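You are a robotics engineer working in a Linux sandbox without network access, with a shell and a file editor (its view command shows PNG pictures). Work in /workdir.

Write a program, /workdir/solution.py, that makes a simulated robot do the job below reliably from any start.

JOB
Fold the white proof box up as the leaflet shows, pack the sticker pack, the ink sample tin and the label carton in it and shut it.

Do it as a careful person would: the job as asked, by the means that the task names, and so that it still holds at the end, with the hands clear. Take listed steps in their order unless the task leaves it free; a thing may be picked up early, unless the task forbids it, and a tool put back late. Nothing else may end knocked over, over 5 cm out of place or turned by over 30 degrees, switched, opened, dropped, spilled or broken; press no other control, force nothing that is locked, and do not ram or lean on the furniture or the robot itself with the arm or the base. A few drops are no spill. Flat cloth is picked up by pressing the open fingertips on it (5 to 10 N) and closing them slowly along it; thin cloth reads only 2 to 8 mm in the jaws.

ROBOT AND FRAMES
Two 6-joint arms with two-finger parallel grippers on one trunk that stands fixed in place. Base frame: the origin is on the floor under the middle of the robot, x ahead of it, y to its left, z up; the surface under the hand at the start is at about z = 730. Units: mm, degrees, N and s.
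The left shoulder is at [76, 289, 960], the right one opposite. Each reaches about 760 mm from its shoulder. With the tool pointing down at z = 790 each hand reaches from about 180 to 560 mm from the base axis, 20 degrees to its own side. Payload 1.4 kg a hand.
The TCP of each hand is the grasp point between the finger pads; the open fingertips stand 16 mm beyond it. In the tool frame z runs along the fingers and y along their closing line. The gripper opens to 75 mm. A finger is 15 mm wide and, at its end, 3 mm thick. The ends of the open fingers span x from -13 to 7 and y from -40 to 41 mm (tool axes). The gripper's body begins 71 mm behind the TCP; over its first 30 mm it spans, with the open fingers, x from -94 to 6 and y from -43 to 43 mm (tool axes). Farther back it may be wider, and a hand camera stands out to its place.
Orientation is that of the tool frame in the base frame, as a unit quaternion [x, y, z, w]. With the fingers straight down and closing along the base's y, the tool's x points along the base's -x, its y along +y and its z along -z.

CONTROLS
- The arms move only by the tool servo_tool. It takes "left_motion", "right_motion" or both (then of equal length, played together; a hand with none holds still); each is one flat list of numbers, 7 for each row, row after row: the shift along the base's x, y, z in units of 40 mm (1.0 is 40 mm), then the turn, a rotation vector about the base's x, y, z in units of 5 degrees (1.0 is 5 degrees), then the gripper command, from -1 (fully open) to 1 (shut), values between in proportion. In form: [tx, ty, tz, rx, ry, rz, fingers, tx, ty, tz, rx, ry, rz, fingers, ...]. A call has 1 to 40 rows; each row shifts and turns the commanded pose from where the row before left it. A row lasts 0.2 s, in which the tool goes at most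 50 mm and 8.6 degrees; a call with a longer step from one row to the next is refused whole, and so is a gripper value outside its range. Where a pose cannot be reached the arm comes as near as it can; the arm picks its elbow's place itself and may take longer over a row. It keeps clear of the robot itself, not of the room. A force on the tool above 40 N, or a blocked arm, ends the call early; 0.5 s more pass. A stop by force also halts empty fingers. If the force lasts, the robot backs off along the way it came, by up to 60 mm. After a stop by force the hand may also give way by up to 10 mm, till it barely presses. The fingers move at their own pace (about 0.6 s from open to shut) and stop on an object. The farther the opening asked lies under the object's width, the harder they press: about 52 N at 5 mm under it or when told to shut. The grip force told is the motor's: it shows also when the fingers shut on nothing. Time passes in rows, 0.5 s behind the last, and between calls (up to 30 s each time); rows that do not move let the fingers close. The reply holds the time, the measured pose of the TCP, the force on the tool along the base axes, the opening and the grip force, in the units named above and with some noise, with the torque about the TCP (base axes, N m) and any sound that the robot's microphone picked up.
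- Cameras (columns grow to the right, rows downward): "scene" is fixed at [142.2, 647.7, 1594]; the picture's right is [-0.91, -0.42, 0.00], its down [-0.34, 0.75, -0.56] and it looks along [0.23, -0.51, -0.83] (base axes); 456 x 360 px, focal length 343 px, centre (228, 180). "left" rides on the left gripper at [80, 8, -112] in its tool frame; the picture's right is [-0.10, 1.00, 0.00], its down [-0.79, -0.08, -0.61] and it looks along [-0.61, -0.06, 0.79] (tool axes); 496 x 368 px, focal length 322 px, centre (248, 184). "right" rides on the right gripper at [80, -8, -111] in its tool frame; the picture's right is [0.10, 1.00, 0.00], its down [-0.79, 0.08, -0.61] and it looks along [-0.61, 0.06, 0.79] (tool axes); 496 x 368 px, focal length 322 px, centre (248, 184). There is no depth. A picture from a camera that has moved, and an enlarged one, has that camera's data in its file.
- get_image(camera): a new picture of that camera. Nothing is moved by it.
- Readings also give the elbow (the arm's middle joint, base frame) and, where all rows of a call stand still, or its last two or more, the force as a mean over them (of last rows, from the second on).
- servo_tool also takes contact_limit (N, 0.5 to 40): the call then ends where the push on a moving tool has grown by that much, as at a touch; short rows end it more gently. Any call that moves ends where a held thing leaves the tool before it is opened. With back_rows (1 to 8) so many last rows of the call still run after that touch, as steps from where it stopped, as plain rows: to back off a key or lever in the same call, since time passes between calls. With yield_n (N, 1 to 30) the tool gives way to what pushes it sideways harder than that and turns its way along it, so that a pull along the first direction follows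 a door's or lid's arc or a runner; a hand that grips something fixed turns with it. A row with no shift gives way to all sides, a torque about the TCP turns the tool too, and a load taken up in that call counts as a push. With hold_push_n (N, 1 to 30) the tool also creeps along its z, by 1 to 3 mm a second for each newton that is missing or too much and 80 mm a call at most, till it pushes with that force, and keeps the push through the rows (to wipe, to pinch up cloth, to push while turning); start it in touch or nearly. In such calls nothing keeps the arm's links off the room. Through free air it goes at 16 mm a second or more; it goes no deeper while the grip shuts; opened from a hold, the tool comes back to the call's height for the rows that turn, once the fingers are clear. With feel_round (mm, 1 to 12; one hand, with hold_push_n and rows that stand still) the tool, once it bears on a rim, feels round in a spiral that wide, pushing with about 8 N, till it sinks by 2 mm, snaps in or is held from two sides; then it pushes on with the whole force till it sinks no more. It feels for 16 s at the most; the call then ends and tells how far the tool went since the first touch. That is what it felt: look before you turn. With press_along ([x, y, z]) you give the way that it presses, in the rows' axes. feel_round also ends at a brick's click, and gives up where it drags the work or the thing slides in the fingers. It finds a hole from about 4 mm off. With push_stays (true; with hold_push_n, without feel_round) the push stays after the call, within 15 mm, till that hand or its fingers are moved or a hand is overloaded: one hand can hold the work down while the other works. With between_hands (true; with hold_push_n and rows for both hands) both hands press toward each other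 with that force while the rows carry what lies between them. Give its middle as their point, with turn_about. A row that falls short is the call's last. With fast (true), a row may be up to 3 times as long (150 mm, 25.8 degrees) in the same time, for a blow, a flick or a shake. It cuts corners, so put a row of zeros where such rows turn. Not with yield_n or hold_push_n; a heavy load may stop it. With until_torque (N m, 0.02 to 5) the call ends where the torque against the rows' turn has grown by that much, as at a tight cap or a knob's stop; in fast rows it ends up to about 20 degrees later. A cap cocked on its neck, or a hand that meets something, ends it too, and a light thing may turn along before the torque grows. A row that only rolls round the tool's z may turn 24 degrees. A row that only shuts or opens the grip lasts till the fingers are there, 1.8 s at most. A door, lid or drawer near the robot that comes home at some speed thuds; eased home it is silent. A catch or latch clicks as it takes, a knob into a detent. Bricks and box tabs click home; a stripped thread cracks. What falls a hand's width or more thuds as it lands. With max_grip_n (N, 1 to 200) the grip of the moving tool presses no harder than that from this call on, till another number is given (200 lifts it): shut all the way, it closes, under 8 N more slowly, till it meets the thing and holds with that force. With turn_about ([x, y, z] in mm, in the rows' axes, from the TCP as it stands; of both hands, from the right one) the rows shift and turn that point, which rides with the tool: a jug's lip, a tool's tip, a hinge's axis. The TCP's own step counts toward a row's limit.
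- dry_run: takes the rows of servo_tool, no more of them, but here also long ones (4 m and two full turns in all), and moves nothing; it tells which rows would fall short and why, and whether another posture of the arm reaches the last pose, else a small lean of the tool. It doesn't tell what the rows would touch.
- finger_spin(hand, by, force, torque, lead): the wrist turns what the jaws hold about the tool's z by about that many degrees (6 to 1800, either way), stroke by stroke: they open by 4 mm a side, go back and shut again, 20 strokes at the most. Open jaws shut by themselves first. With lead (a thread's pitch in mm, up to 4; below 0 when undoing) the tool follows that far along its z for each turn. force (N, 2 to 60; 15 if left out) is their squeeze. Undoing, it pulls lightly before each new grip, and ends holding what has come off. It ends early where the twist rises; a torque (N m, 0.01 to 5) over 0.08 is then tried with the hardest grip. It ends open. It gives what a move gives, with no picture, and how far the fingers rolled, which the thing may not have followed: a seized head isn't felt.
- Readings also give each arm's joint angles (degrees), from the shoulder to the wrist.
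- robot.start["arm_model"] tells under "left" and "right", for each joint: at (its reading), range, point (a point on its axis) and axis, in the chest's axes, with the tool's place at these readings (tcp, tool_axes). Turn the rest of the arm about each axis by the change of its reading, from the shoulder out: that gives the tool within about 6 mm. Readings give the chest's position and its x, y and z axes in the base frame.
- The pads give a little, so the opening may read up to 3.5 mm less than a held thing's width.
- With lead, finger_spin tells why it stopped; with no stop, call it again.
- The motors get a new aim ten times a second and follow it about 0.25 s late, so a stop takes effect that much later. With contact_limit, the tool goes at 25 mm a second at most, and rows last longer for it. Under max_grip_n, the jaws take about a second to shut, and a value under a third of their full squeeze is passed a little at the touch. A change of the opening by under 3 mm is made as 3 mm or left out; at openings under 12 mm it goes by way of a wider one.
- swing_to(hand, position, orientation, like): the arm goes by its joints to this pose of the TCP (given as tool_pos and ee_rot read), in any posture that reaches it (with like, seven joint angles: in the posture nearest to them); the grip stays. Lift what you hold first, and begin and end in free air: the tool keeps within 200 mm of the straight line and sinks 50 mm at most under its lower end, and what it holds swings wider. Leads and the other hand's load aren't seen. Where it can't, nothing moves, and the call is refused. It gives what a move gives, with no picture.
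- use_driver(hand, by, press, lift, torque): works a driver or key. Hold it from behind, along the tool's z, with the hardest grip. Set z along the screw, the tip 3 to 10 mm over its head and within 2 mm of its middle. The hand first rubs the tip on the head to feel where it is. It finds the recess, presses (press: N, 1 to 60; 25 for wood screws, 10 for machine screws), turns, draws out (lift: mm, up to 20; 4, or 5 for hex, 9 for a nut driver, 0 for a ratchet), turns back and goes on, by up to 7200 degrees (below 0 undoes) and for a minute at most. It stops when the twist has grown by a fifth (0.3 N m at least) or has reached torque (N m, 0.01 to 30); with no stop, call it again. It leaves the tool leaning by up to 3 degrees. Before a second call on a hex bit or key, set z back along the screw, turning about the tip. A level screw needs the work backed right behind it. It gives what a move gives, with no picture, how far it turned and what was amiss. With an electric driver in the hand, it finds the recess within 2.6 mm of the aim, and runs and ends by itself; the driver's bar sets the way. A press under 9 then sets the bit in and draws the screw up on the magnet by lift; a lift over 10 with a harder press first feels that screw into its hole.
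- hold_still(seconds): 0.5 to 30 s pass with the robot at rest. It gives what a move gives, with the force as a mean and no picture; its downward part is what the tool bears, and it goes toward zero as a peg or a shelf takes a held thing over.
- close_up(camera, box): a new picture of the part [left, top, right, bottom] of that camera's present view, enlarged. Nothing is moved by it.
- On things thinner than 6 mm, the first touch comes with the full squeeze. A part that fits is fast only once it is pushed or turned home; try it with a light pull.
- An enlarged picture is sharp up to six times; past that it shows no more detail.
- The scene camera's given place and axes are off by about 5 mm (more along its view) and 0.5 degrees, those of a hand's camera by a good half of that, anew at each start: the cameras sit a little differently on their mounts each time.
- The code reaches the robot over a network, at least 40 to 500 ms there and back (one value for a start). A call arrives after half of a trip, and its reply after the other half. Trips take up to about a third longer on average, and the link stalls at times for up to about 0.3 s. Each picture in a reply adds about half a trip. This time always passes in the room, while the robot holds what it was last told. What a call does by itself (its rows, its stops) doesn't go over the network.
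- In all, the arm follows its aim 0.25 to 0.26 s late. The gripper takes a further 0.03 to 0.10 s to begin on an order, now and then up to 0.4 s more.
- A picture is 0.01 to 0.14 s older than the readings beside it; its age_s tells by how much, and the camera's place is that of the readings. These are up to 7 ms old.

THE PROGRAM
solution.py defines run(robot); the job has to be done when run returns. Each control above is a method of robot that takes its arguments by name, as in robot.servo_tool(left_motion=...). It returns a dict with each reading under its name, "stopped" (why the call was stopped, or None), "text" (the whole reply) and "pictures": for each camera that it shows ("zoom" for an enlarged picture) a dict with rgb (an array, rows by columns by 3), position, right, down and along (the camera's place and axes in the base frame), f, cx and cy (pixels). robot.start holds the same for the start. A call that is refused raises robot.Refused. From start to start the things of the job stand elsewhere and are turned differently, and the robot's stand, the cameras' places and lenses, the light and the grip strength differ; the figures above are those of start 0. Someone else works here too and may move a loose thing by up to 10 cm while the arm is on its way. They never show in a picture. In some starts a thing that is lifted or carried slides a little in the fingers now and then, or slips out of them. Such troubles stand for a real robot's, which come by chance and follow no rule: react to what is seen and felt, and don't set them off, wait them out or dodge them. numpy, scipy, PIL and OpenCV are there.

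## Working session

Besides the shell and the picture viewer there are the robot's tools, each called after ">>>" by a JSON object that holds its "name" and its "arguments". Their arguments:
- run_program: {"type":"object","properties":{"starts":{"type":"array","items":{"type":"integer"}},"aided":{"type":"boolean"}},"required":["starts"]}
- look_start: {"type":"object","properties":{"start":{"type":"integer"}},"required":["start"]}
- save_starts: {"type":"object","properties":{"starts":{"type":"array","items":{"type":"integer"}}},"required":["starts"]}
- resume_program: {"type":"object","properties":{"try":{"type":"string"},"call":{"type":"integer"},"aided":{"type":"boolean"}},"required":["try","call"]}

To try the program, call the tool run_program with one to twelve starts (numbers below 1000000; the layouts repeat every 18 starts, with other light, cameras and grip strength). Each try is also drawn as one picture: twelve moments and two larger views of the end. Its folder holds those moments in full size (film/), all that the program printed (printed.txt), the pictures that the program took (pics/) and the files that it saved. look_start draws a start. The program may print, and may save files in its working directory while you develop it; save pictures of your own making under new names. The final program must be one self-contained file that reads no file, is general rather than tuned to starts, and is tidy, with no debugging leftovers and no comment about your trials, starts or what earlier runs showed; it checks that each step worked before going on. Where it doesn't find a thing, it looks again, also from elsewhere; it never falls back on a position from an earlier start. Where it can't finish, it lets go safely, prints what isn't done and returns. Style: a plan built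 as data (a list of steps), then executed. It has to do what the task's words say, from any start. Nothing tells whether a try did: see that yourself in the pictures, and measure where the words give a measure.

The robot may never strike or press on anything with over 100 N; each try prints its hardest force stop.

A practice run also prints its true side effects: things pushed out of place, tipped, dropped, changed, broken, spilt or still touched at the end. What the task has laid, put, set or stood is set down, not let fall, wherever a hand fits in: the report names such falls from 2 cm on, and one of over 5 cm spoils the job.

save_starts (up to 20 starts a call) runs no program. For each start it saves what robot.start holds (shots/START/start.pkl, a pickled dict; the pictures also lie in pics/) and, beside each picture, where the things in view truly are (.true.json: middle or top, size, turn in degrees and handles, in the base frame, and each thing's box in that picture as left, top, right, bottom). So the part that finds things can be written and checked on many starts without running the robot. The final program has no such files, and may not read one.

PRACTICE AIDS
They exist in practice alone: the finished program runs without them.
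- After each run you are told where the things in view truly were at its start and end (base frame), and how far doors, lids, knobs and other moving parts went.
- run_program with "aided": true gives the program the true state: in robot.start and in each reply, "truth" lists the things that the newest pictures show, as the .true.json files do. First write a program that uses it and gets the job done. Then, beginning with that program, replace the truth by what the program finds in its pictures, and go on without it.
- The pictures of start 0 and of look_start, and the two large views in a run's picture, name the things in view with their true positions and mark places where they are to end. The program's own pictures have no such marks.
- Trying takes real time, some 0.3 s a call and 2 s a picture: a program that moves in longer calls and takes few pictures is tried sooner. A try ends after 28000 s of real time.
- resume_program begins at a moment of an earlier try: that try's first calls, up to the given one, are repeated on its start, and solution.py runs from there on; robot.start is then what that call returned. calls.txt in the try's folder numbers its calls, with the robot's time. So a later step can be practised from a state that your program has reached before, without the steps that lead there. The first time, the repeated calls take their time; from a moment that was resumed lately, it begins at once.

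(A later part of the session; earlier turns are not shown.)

```bash
cd /workdir && cat dev/harness.py dev/offline.py dev/x_front.py dev/x_all.py dev/l.sh dev/v.sh dev/ed.py dev/off.py dev/mock.py build.py
```

```text
"""development harness: logging, truth, checkpoints.  Loaded by a stub solution.py"""
import sys,os,pickle,traceback,importlib.util,time,inspect
import numpy as np
sys.path.insert(0,'/workdir/dev')
from an import boxpose
np.set_printoptions(precision=1,suppress=True,linewidth=200)
SHORT={'left side':'LS','right side':'RS','front wall':'FW','wall top':'WT','inner wall':'IW','back wall':'BW','lid':'LID','lid flap':'FL','left lid wing':'LW','right lid wing':'RW','left front ear':'LFE','right front ear':'RFE','left back ear':'LBE','right back ear':'RBE'}
def load(path):
    spec=importlib.util.spec_from_file_location('prog',path); P=importlib.util.module_from_spec(spec); sys.modules['prog']=P; spec.loader.exec_module(P); return P
class Tap:
    """counts calls, records pictures and truth"""
    def __init__(s,r): s.r=r; s.n=0; s.start=r.start; s.Refused=r.Refused; s.rec=[]; s.truth={}; s.fresh=set(); s.seen=set(); s.t=0; s.last=''; s.job=None; s.log=open('log.txt','w'); s.take(r.start)
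    def say(s,*a,v=0): print(('    ' if v else '')+' '.join(str(x) for x in a),file=s.log,flush=True)
    def take(s,r):
        if r.get('truth'):
            s.truth.update({t['name']:t for t in r['truth']}); s.fresh={t['name'] for t in r['truth']}
    def pose(s):
        if 'white proof box' not in s.fresh: return None
        o,y=boxpose([s.truth[k] for k in s.fresh]); return np.array([o[0],o[1],y])
    def angles(s): return {k:s.truth['white proof box '+k]['now'] for k in SHORT if 'white proof box '+k in s.fresh}
    def __getattr__(s,k):
        f=getattr(s.r,k)
        def g(**a):
            s.n+=1; r=f(**a); s.t=r.get('time',s.t)
            if k in('get_image','close_up'):
                s.take(r); j=s.job
                s.rec.append(dict(n=s.n,cam=a['camera'],pic=list(r['pictures'].values())[0],truth=r.get('truth'),q={x.hand:x.q.copy() for x in j.arms},w={x.hand:x.opening for x in j.arms},err={x.hand:x.error.copy() for x in j.arms},pose=j.box.pose.copy(),angle=dict(j.box.angle)))
            elif k=='dry_run':
                if 'would fall short' in r['text']: s.say('dry',r['text'][:170],v=1)
            else:
                ex=[l[:170] for l in r['text'].split('\n') if l and not l.startswith(('time','left_','right_','chest','left joints allow','right joints allow','stops so','head pan')) and (l not in s.seen or 'hardest' not in l)]; s.seen|=set(r['text'].split('\n'))&{l for l in r['text'].split('\n') if 'hardest' in l}
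                if ex: s.say('  !!',s.n,caller(),*ex)
            return r
        return g
def caller():
    out=[]; f=sys._getframe(1)
    while f:
        if f.f_globals.get('__name__') in('prog',) or f.f_code.co_name=='go':
            if f.f_code.co_name not in('play','move','run','<genexpr>','do','<listcomp>'): out.append(f.f_code.co_name)
        f=f.f_back
    return '<'.join(out[:2])
def why(P,j,reach):
    arm=reach.arm; pts=np.r_[j.box.raised(reach.but),j.things]; out=[]; beside=P.spheres(j.other(arm),j.other(arm).q)
    for o in reach.options:
        M=[]; Ts=reach.poses(*o)
        for T in Ts:
            q,m=arm.solve(T); S=P.spheres(arm,q); M.append([m,P.room(T,pts)-3,P.trunk_gap(S[:-2])/2,P.gap(S,beside)/2])
        for q in P.aims(arm,Ts,reach.press): S=P.spheres(arm,q); M.append([99,99,P.trunk_gap(S[:-2])/2,P.gap(S,beside)/2])
        M=np.array(M); out.append((M.min(),o,M.min(0),M.argmin(0)))
    r=max(out,key=lambda r:r[0]); return f'{np.array(r[1],float)} ik,room,trunk,other {r[2]} {r[3]}'
def instrument(P,tap):
    H=P.Hands; play=H.play; choose=H.choose
    def play2(j,*parts,**o):
        r=play(j,*parts,**o); B=j.box.frame().inv()
        for a,_ in parts:
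            tap.say(tap.n,caller(),a.hand[0],B(a.true()(P.tip())),'miss',B.R@(a.true()(P.tip())-a.true(a.goal)(P.tip())),'w',a.opening,'F',np.round(B.R@a.force),'dq',a.q-a.goal,v=1)
        return r
    def choose2(j,reach):
        reach=reach._replace(options=list(reach.options)); arm,poses=reach.arm,reach.poses
        try: o=choose(j,reach)
        except P.Trouble: tap.say('  why',caller(),why(P,j,reach)); raise
        if not caller().startswith('peer'): tap.last=getattr(poses,'__qualname__','').split('.')[1]+str([round(float(v)) for v in o]).replace(' ','')
        tap.say('choose',caller(),arm.hand[0],np.array(o,float),'ease %.1f'%next(j.rated(reach._replace(options=[o]),False))[1],v=1); return o
    H.play=play2; H.choose=choose2
    route=P.Job.route
    def route2(j,needs):
        t=time.process_time(); r=route(j,needs); tap.say('  route',[n[1].__name__ for n in needs],j.box.pose,'->',r,'%.0fs'%(time.process_time()-t)); return r
    P.Job.route=route2
    if hasattr(P.Eyes,'look'):
        look=P.Eyes.look
        def look2(j,*a,**k):
            old=dict(j.box.angle); n=len(tap.rec); r=look(j,*a,**k); tp=tap.pose(); ta=tap.angles()
            if tp is not None:
                if not hasattr(j,'gauge'): j.gauge=j.box.pose-tp
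                tp=tp+j.gauge
            tap.rec[-1]['after']=(j.box.pose.copy(),dict(j.box.angle))
            tap.say(f'  {tap.last} p{n}-{len(tap.rec)-1} t{tap.t:.0f}',j.box.pose,'' if tp is None else f'e{j.box.pose-tp}','s%.2f'%r.share(),
                    *[f"{v}={j.box.angle[k]:.0f}"+(f"({ta[k]:.0f})" if k in ta else '') for k,v in SHORT.items() if abs(j.box.angle[k]-old[k])>3 or abs(j.box.angle[k]-ta.get(k,j.box.angle[k]))>4])
            return r
        P.Eyes.look=look2
    glance=P.Eyes.glance
    def glance2(j,arm):
        old=j.box.pose.copy(); r=glance(j,arm); tp=tap.pose()
        tap.say(f'  glance p{len(tap.rec)-1} s%.2f n%.0f'%(r.share(),r.matched.sum()),'by',r.box.pose-old,'' if tp is None else f'e{r.box.pose-tp-j.gauge}'); return r
    P.Eyes.glance=glance2
def mark(tap,note=''):
    j=tap.job; pickle.dump(({k:v for k,v in vars(j).items() if k!='robot'},tap.truth),open(f'state_{tap.n}.pkl','wb')); tap.say('==',tap.n,f't{tap.t:.0f}',note)
def drive(P,robot,go,resume=None,cls='Job'):
    tap=Tap(robot); instrument(P,tap); C=getattr(P,cls)
    if isinstance(resume,list):
        def off(r):
            d=pickle.load(open(f'/workdir/runs/{r[0]}/state_{r[1]}.pkl','rb'))[0]
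            return sum(np.abs(a.q-np.array(robot.start[a.hand+'_joint angles'])[P.JOINTS]).sum() for a in d['arms'])
        resume=min(resume,key=off); tap.say('resume',resume,'off %.1f'%off(resume))
    if resume:
        j=C.__new__(C); d,tap.truth=pickle.load(open(f'/workdir/runs/{resume[0]}/state_{resume[1]}.pkl','rb')); vars(j).update(dict(failed=[],shunned=[],chosen=None),**d); j.robot=tap; tap.n=resume[1]
        for a in j.arms: a.push=getattr(a,'push',())
    else:
        j=C(tap); pickle.dump({k:v for k,v in robot.start.items()},open('start.pkl','wb'))
    tap.job=j
    try: go(j,tap)
    except Exception: tap.say(traceback.format_exc()[-600:])
    finally: pickle.dump(tap.rec,open('rec.pkl','wb')); tap.say('end',tap.n,f't{tap.t:.0f}')
def steps(P,j,tap,first,last=99):
    P.print=lambda *a: (tap.say('PRINT',*a),mark(tap,'trouble'))
    for i,(what,*how) in list(enumerate(P.PLAN))[first:last]:
        j.attempt(*how)
        if i==0: tap.say('blank',j.box.pose,tap.pose(),'edge',j.edge,'pics',len(tap.rec)); j.look(j.left)
        mark(tap,f'{i} {what}')
    j.leave()
def truth(j,tap,arm,note='',keys=None):
    """a picture only for the sake of the truth"""
    tap.get_image(camera=arm.hand); ta=tap.angles(); tp=tap.pose()
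    if tp is not None and hasattr(j,'gauge'): tp=tp+j.gauge-j.box.pose
    tap.say('  T',tap.n,note,f'p{len(tap.rec)-1}',tp,*[f'{SHORT[k]}={v:.0f}' for k,v in ta.items() if (SHORT[k] in keys.split() if keys else abs(v)>2)])
EARS_DONE=[('080_start0',793),('080_start6',971),('080_start10',1011),('080_start11',669),('080_start13',791),('080_start16',750)]
"""offline rehearsal from a surveyed state: perfect arms, modelled folds"""
import sys,os; sys.path.insert(0,'/workdir/dev')
import glob,pickle,runpy,numpy as np,time
os.makedirs('/tmp/mock',exist_ok=True); os.chdir('/tmp/mock')
import harness
code='\n\n'.join(open(f).read() for f in sorted(glob.glob('/workdir/src/[0-9]*.py'))); path=f'/tmp/mock/p{os.getpid()}.py'; open(path,'w').write(code)
P=harness.load(path)
def rehearse(s,go):
    f=sorted(glob.glob(f'/workdir/dev/states/{s}.pkl'))[0]
    d,truth=pickle.load(open(f,'rb')); j=P.Job.__new__(P.Job); vars(j).update(dict(failed=[],shunned=[],chosen=None),**d); j.list_things()
    class M:
        class Refused(Exception): pass
        def servo_tool(s,**k):
            out=dict(stopped=None,text='heard: click',time=0)
            for a in j.arms:
                h=a.hand
                for r in np.reshape(k.get(h+'_motion',[]),(-1,7)): assert np.linalg.norm(r[:3])*40<=50 and np.linalg.norm(r[3:6])*5<=8.6 and abs(r[6])<=1,r
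                q=a.goal; T=a.chain.links(q)[0]
                out.update({h+'_tool_pos':T.p,h+'_ee_rot':P.Rot.from_matrix(T.R).as_quat(),h+'_joint angles':np.insert(q,2,0),h+'_contact_force':[0,0,0],h+'_gripper_width':max(a.width,j.held),h+'_wrist_torque':[0,0,0],h+'_gripper_force':0})
            return out
        def swing_to(s,**k): return s.servo_tool()
        def dry_run(s,**k): return dict(text='',stopped=None)
        def hold_still(s,seconds): return s.servo_tool()
    j.robot=M(); j.held=0; j.shoot=lambda arm:None; out=[]; st=dict(op='',o=None)
    def choose(reach):
        name=reach.poses.__qualname__.split('.')[1]; reach=reach._replace(options=list(reach.options))
        try: o=P.Hands.choose(j,reach)
        except P.Trouble: out.append(f'WHY {name} '+harness.why(P,j,reach)); raise
        if name!='peer':
            st.update(op=name,o=o); e=next(j.rated(reach._replace(options=[o]),False))[1]
            if name not in('slide','carry'): out.append(name[:9]+(f'{o[-1]:.0f}' if name in('ratchet','roll') else str(o[:3]).replace(' ','') if name in('transfer',) else '')+(f'!{e:.0f}' if e<3 else ''))
        return o
    j.choose=choose
    def look(arm,*loose,at=(0,0,0)):
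        [j.peer(arm,j.box.frame()(at),*v) for v in P.VIEWS[:1+bool(loose)]]; op,o=st['op'],st['o']; A={}
        if op in('slide','carry'): out.append(op[0]+'>%s%.0f,%.0f,%.0f'%(arm.hand[0],*j.box.pose))
        elif op=='ratchet':
            n=loose[0]; L=P.HINGES[n][3]; f=L*P.cis(j.box.angle[n])+8; t=np.angle(f,True)+o[-1]; A={n:.59*(t+np.degrees(np.arcsin(8*P.sin(t)/L)))}
        elif op=='roll': A={loose[0]:.59*o[-1]}
        elif op=='lay': A={loose[0]:87}
        elif op=='roll_ear': A={loose[0]:83}
        elif op in('press_top','roll_front'): A={k:90 for k in('front wall','wall top','inner wall','left side','right side','left front ear','right front ear')}
        elif op=='lift_lid': A={'back wall':6,'lid':9}
        elif op=='swing_lid': A={'back wall':20,'lid':32}
        elif op=='stand_back_wall': A={'back wall':44,'lid':30}
        j.box=j.box.bent(A); st['op']=''
    j.look=look
    def spot(name,picture,most=0): j.held=P.ITEMS[name].width; j.list_things(); return True
    j.spot_item=spot
    t=time.time()
    try: go(j)
    except Exception as e:
        import traceback; out.append(repr(e)+str([f.line[:90] for f in traceback.extract_tb(e.__traceback__)[2:] if f.name not in ("do","move","play","rows","<dictcomp>")][-2:]) if isinstance(e,P.Trouble) else traceback.format_exc()[-700:])
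    print(s,'edge%.0f'%j.edge,*out,'%.0fs'%(time.time()-t),flush=True)
if __name__=='__main__':
    def go(j):
        for what,*how in P.PLAN[1:]: j.attempt(*how)
    for s in sys.argv[1:]: rehearse(int(s),go)
def run(robot): drive(P,robot,go,EARS_DONE+[('085_start13',865)])
def go(j,tap):
    left,right=j.arms
    settle,move=Job.settle,Job.move
    def st(arm,note):
        C=j.box.crease('front wall')
        truth(j,tap,right,f'{note} {arm.hand[0]} {C.inv()(arm.true()(tip()))} w{right.opening} F{np.round(C.R.T@arm.force)}','FW WT IW RFE RS')
    def settle2(j,arm,T,*a,**k):
        settle(j,arm,T,*a,**k)
        if k.get('gain')==.5: st(arm,f'miss {arm.miss(T):.0f}')
    def move2(j,arm,*w,**k):
        r=move(j,arm,*w,**k)
        if k.get('max_grip_n')==20: st(left if caller().startswith('press') else right,'press')
        return r
    Job.settle,Job.move=settle2,move2
    rf=Job.roll_front
    def rf2(j,arm): mark(tap,'held'); rf(j,arm); mark(tap,'pinched')
    rf2.reach=rf.reach; rf2.__name__='roll_front'; Job.roll_front=rf2
    if left.wrench.any():
        j.roll_front(right); j.let_go(left); j.press_top(left,right); j.park(right); j.look(left, 'front wall', at=(0, -50, 20))
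        if j.box.angle['front wall']<82: return
    else: j.lock_front()
    mark(tap,'4 front')
    Job.settle,Job.move=settle,move
    steps(P,j,tap,5)
def run(robot): drive(P,robot,go)
def go(j,tap): steps(P,j,tap,0)
#!/bin/bash
# l.sh RUN STARTS...  short logs
r=$1; shift
for s in "$@"; do echo "=== $s"; grep -v "^    \|^  File\|^Traceback\|^$\|^~\|^\^" /workdir/runs/${r}_start$s/log.txt | sed 's/ hand out of reach, approached as far as the arm can//; s/; the commanded pose is now the measured one//; s/ (the readings are from after the stop)//; s/ p\([0-9]*\)-\([0-9]*\) t[0-9]*/ p\2/; s/  */ /g' | cut -c1-${W:-170} | tail -${N:-60}; done
#!/bin/bash
# v.sh RUN START FROM TO  verbose lines by call number
awk -v a=$3 -v b=$4 '{n=($1=="!!")?$2:$1} n+0>=a && n+0<=b' /workdir/runs/$1_start$2/log.txt | grep -v "travel<view" | sed 's/<[a-z_]*//; s/  */ /g; s/\[ /[/g; s/; the commanded pose is now the measured one//' | cut -c1-${W:-150}
def sub(f,a,b,n=1):
    f=f if '/' in f else __import__('glob').glob(f'/workdir/src/{f}_*')[0]
    s=open(f).read(); assert s.count(a)>=1,(f,a); open(f,'w').write(s.replace(a,b) if n==0 else s.replace(a,b,n))
def between(f,a,b,new):
    """replace from the start of a up to (not including) b"""
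    f=f if '/' in f else __import__('glob').glob(f'/workdir/src/{f}_*')[0]
    s=open(f).read(); i=s.index(a); k=len(s) if b is None else s.index(b,i+1); open(f,'w').write(s[:i]+new+s[k:])
"""import in a script: P = current sources, state(run,n) -> Job without a robot"""
import sys,os,glob,pickle,numpy as np
sys.path.insert(0,'/workdir/dev'); import harness
from harness import SHORT
os.makedirs('/tmp/mock',exist_ok=True)
code='\n\n'.join(open(f).read() for f in sorted(glob.glob('/workdir/src/[0-9]*.py'))); path=f'/tmp/mock/p{os.getpid()}.py'; open(path,'w').write(code)
P=harness.load(path)
def state(run,n):
    d,truth=pickle.load(open(f'/workdir/runs/{run}/state_{n}.pkl','rb')); j=P.Job.__new__(P.Job); vars(j).update(dict(failed=[],shunned=[],chosen=None),**d); return j
def records(run): return pickle.load(open(f'/workdir/runs/{run}/rec.pkl','rb'))
def picture(j,r):
    for a in j.arms: a.q=r['q'][a.hand]; a.opening=r['w'][a.hand]; a.error=r['err'][a.hand]
    arm=j.left if r['cam']=='left' else j.right
    return P.Picture(arm,r['pic'],P.silhouette(arm,j.other(arm)))
def angles(r): return {x['name'][16:]:x['now'] for x in r['truth'] if 'now' in x}
def overlay(box,pic,camera=None,k=1.5):
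    import cv2
    old=pic.camera
    if camera is not None: pic.camera=camera
    im=cv2.resize(np.ascontiguousarray(pic.rgb[:,:,::-1]),None,fx=k,fy=k,interpolation=cv2.INTER_CUBIC)
    Q,T,panel,signed=P.marks(box,pic)
    for p in pic.pixels(Q): cv2.circle(im,tuple(np.int32(np.clip((p+.5)*k,-99,9999))),1,(0,0,255),-1)
    pic.camera=old; return im
def sheet(ims,c=2):
    import cv2
    while len(ims)%c: ims.append(ims[0]*0)
    cv2.imwrite('/tmp/p.png',np.vstack([np.hstack(ims[i:i+c]) for i in range(0,len(ims),c)]))
import sys,os,pickle,json,runpy; sys.path.insert(0,'/workdir/dev')
import numpy as np
s=int(sys.argv[1]); st=pickle.load(open(f'/workdir/shots/{s}/start.pkl','rb'))
th={}
for c in ['scene','left','right']:
    for t in json.load(open(f'/workdir/shots/{s}/pics/000_{c}.true.json'))['things']: th[t['name']]=t
st['truth']=list(th.values())
os.makedirs('/tmp/mock',exist_ok=True); os.chdir('/tmp/mock')
G=runpy.run_path('/workdir/solution.py'); P=G['P']
import harness
class M:
    start=st
    class Refused(Exception): pass
    def servo_tool(s,**k):
        out=dict(stopped=None,text='',time=0)
        for a in TAP[0].job.arms:
            h=a.hand
            for r in np.reshape(k.get(h+'_motion',[]),(-1,7)): assert np.linalg.norm(r[:3])*40<=50 and np.linalg.norm(r[3:6])*5<=8.6 and abs(r[6])<=1,r
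            q=a.goal; T=a.chain.links(q)[0]
            out.update({h+'_tool_pos':T.p,h+'_ee_rot':P.Rot.from_matrix(T.R).as_quat(),h+'_joint angles':np.insert(q,2,0),h+'_contact_force':[0,0,0],h+'_gripper_width':a.width,h+'_wrist_torque':[0,0,0],h+'_gripper_force':0})
        return out
    def get_image(s,camera): return dict(pictures={camera:st['pictures'][camera]},truth=[])
    def swing_to(s,**k): return s.servo_tool()
    def dry_run(s,**k): return dict(text='',stopped=None)
    def hold_still(s,seconds): return s.servo_tool()
TAP=[]; _i=harness.Tap.__init__
def init(t,r): _i(t,r); TAP.append(t)
harness.Tap.__init__=init
G['run'](M()); print(''.join(l for l in open('log.txt') if not l.startswith('    ') or len(sys.argv)>2 or 'File' in l)[-3000:])
"""build.py            -> solution.py, self-contained
   build.py FILE       -> development stub that runs FILE's go(j, tap) on a snapshot of the sources"""
import glob,sys,os
code='\n\n'.join(open(f).read() for f in sorted(glob.glob('/workdir/src/[0-9]*.py')))
if len(sys.argv)==1:
    open('/workdir/solution.py','w').write(code)
else:
    os.makedirs('/workdir/dev/built',exist_ok=True)
    path='/workdir/dev/built/prog_%03d.py'%len(glob.glob('/workdir/dev/built/prog_*.py')); open(path,'w').write(code)
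    open('/workdir/solution.py','w').write(f"import sys; sys.path.insert(0,'/workdir/dev')\nfrom harness import *\nP=load('{path}')\nfrom prog import *\n"+open(sys.argv[1]).read())
```

```bash
cd /workdir && cat src/4a_vision.py && nproc && free -g | head -2
```

```text
# ---------------------------------------------------------------- seeing the box

SLOT = [(31.5, -81.3), (31.5, -76.7), (68, -76.7), (68, -81.3)]
SHEET_CORNER, SHEET_SCALE = vec(-150, -200), 4


def draw_sheet():
    """The flat blank as a raster of panel numbers, 255 where there is no card."""
    sheet = np.full((550 * SHEET_SCALE, 300 * SHEET_SCALE), 255, np.uint8)
    for i, name in enumerate(PANELS):
        cv2.fillPoly(sheet, [np.int32(np.rint((outline(name) - SHEET_CORNER) * SHEET_SCALE))], i)
    return sheet


SHEET = draw_sheet()


def panel_at(points):
    i = np.clip(np.rint((points[..., :2] - SHEET_CORNER) * SHEET_SCALE), 0, np.array(SHEET.shape[::-1]) - 1).astype(int)
    return SHEET[i[..., 1], i[..., 0]]


def edge_samples():
    """Spots along the blank's cut edges and creases: panel, place, way out of the panel, and whether it is a crease."""
    found = []
    loops = [*((i, outline(name)) for i, name in enumerate(PANELS)), (0, np.array(SLOT)), (0, np.array(SLOT)[::-1] * (-1, 1))]
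    for i, corners in loops:
        for a, b in zip(corners, np.roll(corners, -1, 0)):
            n, out = int(np.linalg.norm(b - a) / 5), unit(b - a)[::-1] * (1, -1)
            for spot in a + (b - a) * (np.arange(n)[:, None] + .5) / max(n, 1):
                beside = panel_at(spot + out)
                crease = i > 0 and beside == PANELS.index(HINGES[PANELS[i]][0])
                if crease or beside in (255, i):
                    found.append((i, *spot, MID, *out, 0, crease))
    found = np.array(found)
    return found[:, 0].astype(int), found[:, 1:4], found[:, 4:7], found[:, 7] > 0


EDGE_PANEL, EDGE_SPOT, EDGE_OUT, EDGE_CREASE = edge_samples()


def marks(box, picture):
    """The box's edges that a camera should see: places, tangents (dark on their left), panels, and whether the dark side is known."""
    frames, eye = [box.panel(name) for name in PANELS], picture.camera.p
    R, origin = np.array([F.R for F in frames]), np.array([F.p for F in frames])
    spot = np.einsum('nij,nj->ni', R[EDGE_PANEL], EDGE_SPOT) + origin[EDGE_PANEL]
    out, up = np.einsum('nij,nj->ni', R[EDGE_PANEL], EDGE_OUT), R[EDGE_PANEL, :, 2]
    ray = eye - spot
    far = np.linalg.norm(ray, axis=1)
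    facing, ahead = (ray * up).sum(1) / far, (ray * out).sum(1) / far
    face = np.where(facing > 0, 1, -1)[:, None] * up
    cut = ~EDGE_CREASE & (2 * MID * ahead * picture.f / far > .7)
    folded = vec(0, *box.angle.values())[EDGE_PANEL] > 35
    near = np.where(EDGE_CREASE, folded & (np.abs(facing) > .15), cut | (np.abs(facing) > .1))
    beyond = cut & (2 * MID * ahead * picture.f / far > 1.6) & (spot[:, 2] > TABLE + 6)
    inward = np.where(EDGE_CREASE & (facing > 0), MID, 0)[:, None] * out
    P = np.r_[(spot + MID * face - inward)[near], (spot - MID * face)[beyond]]
    dark = np.r_[np.where(cut[:, None], -face, out)[near], face[beyond]]
    T = np.cross(up, out)
    T = np.r_[T[near], T[beyond]]
    T *= np.sign((np.cross(P - eye, T) * dark).sum(1))[:, None]
    panel = np.r_[EDGE_PANEL[near], EDGE_PANEL[beyond]]
    signed = np.r_[(cut | (~EDGE_CREASE & (face[:, 2] > .85)))[near], beyond[beyond]]

    local, lens = np.einsum('pji,pnj->pni', R, P - origin[:, None]), np.einsum('pji,pj->pi', R, eye - origin)[:, None]
    index, hidden = np.arange(len(PANELS))[:, None], False
    for level in (0, 2 * MID):
        t = (level - local[..., 2]) / (lens[..., 2] - local[..., 2] + 1e-9)
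        hit = panel_at(local + t[..., None] * (lens - local)) == index
        hidden |= (hit & (t > .004) & (t < 1) & (index != panel)).any(0)
    return P[~hidden], T[~hidden], panel[~hidden], signed[~hidden]


def sample(image, at):
    return cv2.remap(image, at[..., 0].astype(np.float32), at[..., 1].astype(np.float32), cv2.INTER_LINEAR)


def tidy(mask, *steps):
    """Closes gaps (size above zero) and removes specks (below zero), in that order of steps."""
    mask = np.uint8(mask)
    for size in steps:
        mask = cv2.morphologyEx(mask, cv2.MORPH_CLOSE if size > 0 else cv2.MORPH_OPEN, np.ones((abs(size),) * 2))
    return mask


class Picture:
    """A hand camera's picture, its edges, and where the camera was; what is dark and within these balls is the robot."""

    def __init__(self, arm, picture, balls):
        self.arm, self.q, self.camera = arm, arm.q.copy(), arm.camera(arm.q)
        self.rgb, self.f, self.centre = picture['rgb'], picture['f'], vec(picture['cx'], picture['cy']) - .5
        grey = cv2.GaussianBlur(np.float32(self.rgb.min(2)), (0, 0), 1.5)
        rays = np.dstack([*(np.mgrid[:grey.shape[0]:4, :grey.shape[1]:4][::-1] - self.centre[:, None, None]), np.full(grey[::4, ::4].shape, self.f)])
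        centres = self.camera.inv()(balls[:, :3])
        ahead = rays @ centres.T / np.linalg.norm(rays, axis=2, keepdims=True)
        within = ((ahead > 0) & ((centres ** 2).sum(1) - ahead ** 2 < balls[:, 3] ** 2)).any(2)
        robot = tidy(grey < .4 * np.percentile(grey, 90), -5) & cv2.resize(np.uint8(within), grey.shape[::-1])
        self.clear = np.pad(1 - cv2.dilate(robot, np.ones((9, 9)))[2:-2, 2:-2], 2)

    @lru_cache(maxsize=4)
    def slope(self):
        shade = np.log(cv2.GaussianBlur(np.float32(self.rgb.min(2)), (0, 0), .8) + 10)
        return np.dstack([cv2.Sobel(shade, cv2.CV_32F, *d) * self.clear / 8 for d in ((1, 0), (0, 1))])

    def pixels(self, points):
        d = (points - self.camera.p) @ self.camera.R
        return self.centre + self.f * d[..., :2] / np.maximum(d[..., 2:], 1e-3)

    def normals(self, P, T):
        n = np.cross(P - self.camera.p, T) @ self.camera.R[:, :2]
        return n / np.linalg.norm(n, axis=-1, keepdims=True)

    def shows(self, points):
        return sample(self.clear, np.clip(self.pixels(points), -9, 999)[None])[0] > 0

    @lru_cache(maxsize=4)
    def spread(self, reach):
        """For 16 directions, and 8 of either sign: by how many percent edges within so many pixels are commoner than by chance."""
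        (gx, gy), size = np.moveaxis(self.slope(), 2, 0), (reach | 1,) * 2
        maps = np.zeros((24, *gx.shape), np.int8)
        for k in range(24):
            c, s = np.float32((cos(22.5 * k), sin(22.5 * k)))
            across = -gx * c - gy * s
            strong = np.clip(((across if k < 16 else np.abs(across)) - np.abs(gx * s - gy * c) - .006) / .025, 0, 1)
            wide = cv2.blur(cv2.dilate(strong, np.ones(size)), size)
            maps[k] = np.rint(100 * (wide - cv2.blur(wide, (8 * reach + 15,) * 2) - .15) * self.clear)
        return maps

    def evidence(self, P, T, signed, reach):
        """How much better than by chance edges run within so many pixels of these marks."""
        at = np.clip(np.rint(self.pixels(P)), 0, np.array(self.clear.shape[::-1]) - 1).astype(int)
        n = self.normals(P, T)
        k = np.rint(np.arctan2(n[..., 1], n[..., 0]) * 8 / np.pi).astype(int) % 16
        return self.spread(reach)[np.where(signed, k, 16 + k % 8), at[..., 1], at[..., 0]].sum(-1, dtype=float) / 100

    def match(self, P, T, signed, reach):
        """For each mark: the image normal, how many pixels along it the edge lies, and how plain that edge is."""
        n, steps = self.normals(P, T), np.arange(-reach - .5, reach + .6, .5)
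        g = sample(self.slope(), self.pixels(P)[:, None] + steps[:, None] * n[:, None])
        across, along = -(g * n[:, None]).sum(2), g[..., 0] * n[:, 1:] - g[..., 1] * n[:, :1]
        rise = np.where(signed[:, None], across, np.abs(across)) - .7 * np.abs(along)
        peak = (rise[:, 1:-1] >= rise[:, :-2]) & (rise[:, 1:-1] >= rise[:, 2:])
        k = 1 + (peak * np.minimum(rise, .03 + .1 * rise)[:, 1:-1] * (1 - .5 * (steps[1:-1] / reach) ** 2)).argmax(1)
        before, top, after = (rise[np.arange(len(k)), k + d] for d in (-1, 0, 1))
        offset = steps[k] + .25 * np.clip((after - before) / np.maximum(2 * top - before - after, 1e-6), -1, 1)
        return n, offset, np.clip((top - .006) / .02, 0, 1) * peak.any(1)


def search_pose(box, pictures, span, swing, step, but=(), keep=1):
    """The best poses of the box within a span of millimetres and a swing of degrees."""
    grid = np.arange(-span, span + .1, step)
    shifts = np.array([(x, y, 0) for x in grid for y in grid])
    loose = CARRIES[:, [name in but for name in HINGES]].any(1)
    rated = []
    for yaw in np.arange(-swing, swing + .1, step / 2.5):
        trial, score = box.moved(box.pose + (0, 0, yaw)), 0
        for picture in pictures:
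            P, T, panel, signed = marks(trial, picture)
            use = np.flatnonzero(~loose[panel])[::1 + int(step > 3) + int(step > 6)]
            reach = int(round(1.5 * step * picture.f / np.linalg.norm(picture.camera.p - box.frame().p)))
            score = score + picture.evidence(P[use] + shifts[:, None], T[use], signed[use], min(reach, 15))
        rated += [(score[i], trial.pose + shifts[i]) for i in np.argsort(-score)[:keep]]
    best = []
    for _, pose in sorted(rated, key=lambda r: -r[0]):
        if len(best) < keep and all(np.linalg.norm((pose - other) * (1, 1, 2.5)) > 3 * step for other in best):
            best.append(pose)
    return best


def search_angles(box, pictures, names):
    """The angles of one crease, or of two in a row, that the pictures bear out best; what is seen along the first does not count."""
    C = box.crease(names[0])

    def score(angles, reach):
        total, trial = 0, box.bent(dict(zip(names, angles)))
        for picture in pictures:
            P, T, _, signed = marks(trial, picture)
            rays = P - picture.camera.p
            off = np.abs(rays @ unit(np.cross(C(MID * Z) - picture.camera.p, C.R[:, 1]))) > .016 * np.linalg.norm(rays, axis=1)
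            total += picture.evidence(P[off], T[off], signed[off], reach)
        return total
    grid = list(product(range(-6, 126, 3)))
    if len(names) > 1:
        rough = sorted(product(range(0, 91, 9), range(-4, 124, 6)), key=lambda angles: -score(angles, 11))[:4]
        grid = {(a + i, b + k - i) for a, b in rough for i, k in product((-6, -3, 0, 3, 6), (-4, -2, 0, 2, 4))}
    return dict(zip(names, max(grid, key=lambda angles: score(angles, 3))))


class Fit:
    """The box's pose and angles and the cameras' places, refined until the model's edges lie on the pictures'."""

    def __init__(self, box, pictures, pose=(8, 8, 3), angles=0, camera=(1.2, .25), reaches=(5, 4, 3, 2, 2)):
        self.box, self.pictures = box.moved(box.pose), pictures
        cameras, size = [picture.camera for picture in pictures], 3 + len(HINGES)
        prior = np.r_[pose, np.broadcast_to(angles, len(HINGES)), np.tile(np.repeat(camera, 3), len(pictures))].clip(1e-3) ** -2.
        x = np.zeros(len(prior))
        for reach in reaches:
            self.rows = [self.equations(picture, reach) for picture in pictures]
            J = np.concatenate([np.c_[Jb, np.kron(np.eye(len(pictures))[i], Jc)] for i, (Jb, Jc, *_) in enumerate(self.rows)])
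            offset, plain, self.panel = (np.concatenate([row[k] for row in self.rows]) for k in (2, 3, 4))
            step = np.zeros_like(x)
            for _ in range(4):
                weight = .5 * plain / (1 + ((offset - J @ step) / (.3 * reach)) ** 2) ** 2
                H = J.T @ (J * weight[:, None]) + np.diag(prior)
                step = np.linalg.solve(H, J.T @ (weight * offset) - prior * x)
            x += step
            self.box = box.moved(box.pose + x[:3]).bent({name: box.angle[name] + a for name, a in zip(HINGES, x[3:size])})
            for picture, C, d in zip(pictures, cameras, x[size:].reshape(-1, 6)):
                picture.camera = C * Frame(d[:3], from_rotvec(d[3:]))
        self.matched = plain * (np.abs(offset - J @ step) < 1.2)
        self.information, self.doubt = H[-6:, -6:], np.sqrt(np.diag(np.linalg.inv(H)))
        self.cameras = [picture.camera for picture in pictures]
        for picture, C in zip(pictures, cameras):
            picture.camera = C

    def equations(self, picture, reach):
        """How each mark's pixel moves with the box and with the camera, where its edge is seen, how plainly, and its panel."""
        P, T, panel, signed = marks(self.box, picture)
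        seen = picture.shows(P)
        if not seen.any():
            return np.zeros((0, 3 + len(HINGES))), np.zeros((0, 6)), np.zeros(0), np.zeros(0), np.zeros(0, int)
        P, T, panel, signed = P[seen], T[seen], panel[seen], signed[seen]
        n, offset, plain = picture.match(P, T, signed, reach)
        d = (P - picture.camera.p) @ picture.camera.R
        local = picture.f * np.c_[n, -(n * d[:, :2]).sum(1) / d[:, 2]] / d[:, 2:]
        g = local @ picture.camera.R.T
        creases = [self.box.crease(name) for name in HINGES]
        turns = np.array([(np.cross(-C.R[:, 1], P - C(MID * Z)) * g).sum(1) for C in creases]).T * CARRIES[panel]
        yaw = (np.cross(Z, P - self.box.frame().p) * g).sum(1)
        return np.c_[g[:, :2], np.radians(np.c_[yaw, turns])], -np.c_[local, np.radians(np.cross(d, local))], offset, plain, panel

    def share(self, name=None):
        """The share of the marks in view that lie on edges: of the whole box, or of what a crease carries."""
        own = np.ones(len(self.panel), bool) if name is None else CARRIES[self.panel, list(HINGES).index(name)]
        return self.matched[own].sum() / (own.sum() + 5)


def sight(box, picture, span, swing, step):
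    """Looks for the flat blank with a camera whose place is only roughly known; None if it is not there."""
    fits = [Fit(box.moved(pose), [picture], pose=(0, 0, 0), camera=(15, 3), reaches=(12, 9, 7, 5, 4, 3, 2, 2))
            for pose in search_pose(box, [picture], span, swing, step, keep=6)]
    best = max(fits, key=lambda fit: fit.matched.sum() * fit.share())
    return best if best.share() > .6 and best.matched.sum() > 50 else None


ERROR_SIZES = vec(.5, .7, .7, 4, 4, 4, 15, 8, 8, 3, 3, 2, .3, .3, .3)


def calibrate(arms, pose, sightings):
    """Sets the arms' errors so that all sightings agree on one pose of the blank, and returns that pose."""
    slack = np.diag(np.repeat((.35, .08), 3) ** 2)
    weights = [np.linalg.cholesky(np.linalg.inv(np.linalg.inv(fit.information) + slack)).T for fit in sightings]
    seen = [fit.box.frame().inv() * fit.cameras[0] for fit in sightings]

    def misfit(x):
        errors, blank, out = x[3:].reshape(len(arms), -1), planar(*x[:3]), []
        for fit, W, C in zip(sightings, weights, seen):
            picture = fit.pictures[0]
            D = (blank * C).inv() * picture.arm.camera(picture.q, errors[arms.index(picture.arm)])
            r = W @ np.r_[D.p, np.degrees((D.R - D.R.T)[[2, 0, 1], [1, 2, 0]] / 2)]
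            out.append(r / (1 + r @ r / 16) ** .25)
        return np.r_[np.concatenate(out), (errors / ERROR_SIZES).ravel()]
    x = least_squares(misfit, np.r_[pose, np.concatenate([arm.error for arm in arms])], x_scale=np.r_[9, 9, 2, np.tile(ERROR_SIZES, len(arms))], max_nfev=12).x
    for arm, error in zip(arms, x[3:].reshape(len(arms), -1)):
        arm.error = error
    return x[:3]
2
               total        used        free      shared  buff/cache   available
Mem:               3           0           3           0           0           3
```

```bash
cd /workdir && N=40 dev/l.sh 086 13 | tail -32; grep -n "^def " dev/ops.py | tr '\n' ' '
```

```text
 carry[0,0,-1,0] p33 [381.6 158.8 -0.7] e[-0.7 0.5 0.3] s0.84 WT=88(78) IW=89(101) BW=-4(-0)
 !! 1102 ratchet<fold_up stopped in row 15 (left hand): the arm was blocked (hand on something outside)
 ratchet[0,-1,52] p35 [374.9 160.3 -0.8] e[-6.2 3. -0.5] s0.93 WT=88(78) LID=4(0) RW=10(9)
 ratchet[0,-1,52] p37 [369.4 159.2 -0.1] e[-6.8 2.5 -0.6] s0.93 WT=88(78) RW=35(33)
 ratchet[0,-1,52] p39 [368.5 158.6 0.7] e[-6.8 2.9 -0.3] s0.79 WT=88(78) LID=4(0) RW=54(56)
 roll[20,-1,149] p41 [371.6 160.5 0.9] e[-6.5 2.2 -0.4] s0.87 WT=88(78) LID=5(-0) RW=88(90)
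== 1166 t2070 6 fold the right wing of the lid
 ratchet[20,1,52] p43 [368.5 160.4 0.7] e[-8.7 1.7 -0.3] s0.87 WT=88(78) BW=-5(-0) LID=5(0) FL=28(28)
 ratchet[20,1,52] p45 [369.1 163.1 0.8] e[-8.4 2. -0.5] s0.86 WT=88(78) BW=-5(-0) LID=5(0) FL=65(65)
== 1205 t2146 7 fold the flap of the lid
 route ['lift_lid', 'swing_lid', 'stand_back_wall', 'hold_floor', 'hold_front', 'close_lid', 'transfer', 'transfer', 'transfer'] [369.1 163.1 0.8] -> [360. 120. 0.] 1s
 carry[0,0,-1,0] p46 [361.6 119.9 -0.1] e[-1.7 0.7 -0.1] s0.82 WT=88(78) IW=89(101) BW=-5(-0)
 lift_lid[-1,0] p48 [359.4 121.2 -0.1] e[-2.9 2. -0. ] s0.86 WT=88(78) IW=89(101) BW=3(9)
 swing_lid[40] p50 [359.8 122. -0.1] e[-2.5 2.8 -0. ] s0.69 WT=88(78) IW=89(101) LID=30(5) FL=66(73)
 stand_back_wall[60] p54 [361.8 119.8 -0.2] e[-0.4 0.6 -0.2] s0.67 WT=88(78) IW=89(101) BW=29(40) LID=21
 stand_back_wall[65] p58 [361.2 120. 0.2] e[-1.1 1.8 0.2] s0.68 WT=88(78) IW=89(101) BW=30(38) LID=16 FL=66
 stand_back_wall[65] p62 [362.6 119.2 0.1] e[0.3 1. 0.1] s0.62 WT=88(78) IW=89(101) BW=30(41) LID=20 FL=63
PRINT Once more, since the lid does not stay up
== 1343 t2464 trouble
 stand_back_wall[65] p64 [362.1 115.9 0. ] e[0.9 0.6 0.1] s0.77 WT=88(78) IW=90(101) BW=33(40) LID=13(5) LW=91(86)
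 route ['lift_lid', 'swing_lid', 'stand_back_wall', 'hold_floor', 'hold_front', 'close_lid', 'transfer', 'transfer', 'transfer'] [362.1 115.9 0. ] -> [360. 80. 0.] 2s
 carry[1,0,1,0] p65 [356.4 81.4 -0.3] e[-0.9 -0.8 -0.3] s0.69 WT=87(78) IW=89(101) BW=33(39) LID=12(5) LW=92(86)
PRINT Once more, since the box is not to be made out
== 1399 t2576 trouble
 stand_back_wall[65] p71 [355.8 77.5 -0.1] e[-0.5 -0.8 -0. ] s0.74 WT=87(78) IW=90(101) BW=25(39) LID=24 LW=90(86)
 route ['lift_lid', 'swing_lid', 'stand_back_wall', 'hold_floor', 'hold_front', 'close_lid', 'transfer', 'transfer', 'transfer'] [355.8 77.5 -0.1] -> [360. 40. 0.] 2s
 carry[1,0,1,0] p72 [362.5 43.5 0.2] e[ 0.3 -0.7 0.2] s0.63 WT=87(78) IW=89(101) BW=25(38) LID=24(5) LW=91(86) RW=85(90)
 stand_back_wall[65] p76 [360.3 44.9 -0.5] e[-2. 1.7 -0.4] s0.63 WT=86(78) IW=89(101) BW=26(39) LID=22
PRINT Once more, since the box is not to be made out
== 1492 t2760 trouble
prog.Trouble: the box is not to be made out
end 1512 t2810
12:def fingers(tilt=0, lean=0, flip=1): 17:def spheres(arm, q): 23:def trunk_gap(S): 28:def room(T, points): 35:def lowest(T): 39:def gap(A, B): 
```

```bash
cd /workdir && grep -n "    def " dev/ops.py | tr '\n' ' '; echo; ls runs | tr '\n' ' ' | tail -c 900; echo; cat runs/073_start13/printed.txt | tail -50 | cut -c1-200
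```

```text
44:    def other(self, arm): 47:    def play(self, *parts, **options): 61:    def read(self, reply): 66:    def move(self, arm, *ways, **options): 69:    def wait(self, seconds): 74:    def settle(self, arm, T, tolerance=.8, tries=3): 81:    def track(self, arm, T, width=None, tolerance=2.5, tries=3, **options): 90:    def over(self, arm, T, height): 104:    def travel(self, arm, T, width=None, height=68, tolerance=.8): 111:    def park(self, arm): 114:    def ease(self, arm, poses, points): 126:    def passes(self, arm, poses): 137:    def choose(self, options, poses, cost, but=()): 147:    def slide_box(self, arm, pose, at=(0, 0)): 151:        def grips(arm, yaw, lean): 163:    def stroke(self, arm, name, places, top, seconds=10): 169:        def lifting(most): 178:        def laying(): 191:        def pose(along, flip, w, tilt, z=2): 194:        def cost(arm, along, flip, most): 201:        def way(w, tilt, ask, edge=0., pull=0, **k): 223:    def ratchet(self, arm, name, places, top, press=16): 229:        def pose(along, flip, w, tilt, z=2): 232:        def cost(arm, along, flip, most): 239:        def way(w, tilt, ask, down, edge, pull, **k): 256:    def fold(self, arm, name, places, rest): 266:    def hold(self, arm, at, away, force=16): 270:        def pose(arm, yaw, lean, z=2): 273:        def cost(arm, yaw, lean): 280:    def let_go(self, arm): 284:    def roll_ear(self, arm, name, top=143, seconds=15): 289:        def pose(arm, flip, lean, wall, angle, up=0): 306:    def roll_front(self, arm, holder): 311:        def pose(lean, flip, s, z, w, tilt): 329:    def press_top(self, arm): 332:        def pose(arm, yaw, lean, tilt, z): 349:    def roll(self, arm, name, places, top=148, seconds=12): 354:        def pose(along, flip, angle, r=10): 369:    def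 lid_pose(self, yaw, v, z, lean, u=0, point=tip()): 373:    def on_lid(self, wall, lid, a, off=0): 379:    def hold_floor(self, arm, force=22): 380:        def pose(arm, yaw, lean, z=2): 386:    def lift_lid(self, arm, top=45): 389:        def pose(arm, flip, wall, up=0): 401:    def raise_lid(self, arm): 402:        def pose(arm, yaw, lean, *spot): 415:        def low(arm, yaw, lean, wall, a, off=0): 428:    def shut_lid(self, arm, horn): 432:        def pose(arm, yaw, lean, wall, lid, off=0): 435:        def front(horn, yaw, lean, v, z): 438:        def bear(lid, force): 466:    def press_lid(self, arm): 467:        def pose(arm, yaw, lean, z): 
t13 048_start13 049_start13 050_start13 051_start13 052_start13 053_start13 054_start13 055_start13 056_start13 057_start13 058_start13 059_start13 060_start13 061_start13 062_start13 063_start13 064_start13 065_start13 066_start13 067_start13 068_start13 069_start13 070_start13 071_start13 072_start13 073_start13 074_start0 074_start1 074_start2 074_start3 074_start4 074_start5 074_start6 074_start7 074_start8 075_start10 075_start11 075_start12 075_start13 075_start14 075_start15 075_start16 075_start17 075_start6 075_start9 076_start11 076_start13 076_start15 076_start16 076_start17 076_start9 077_start11 077_start13 077_start15 077_start16 077_start17 077_start9 078_start13 079_start13 080_start0 080_start10 080_start11 080_start13 080_start16 080_start6 081_start11 082_start11 082_start13 082_start16 082_start6 083_start11 083_start13 083_start16 084_start13 085_start13 086_start13 
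```

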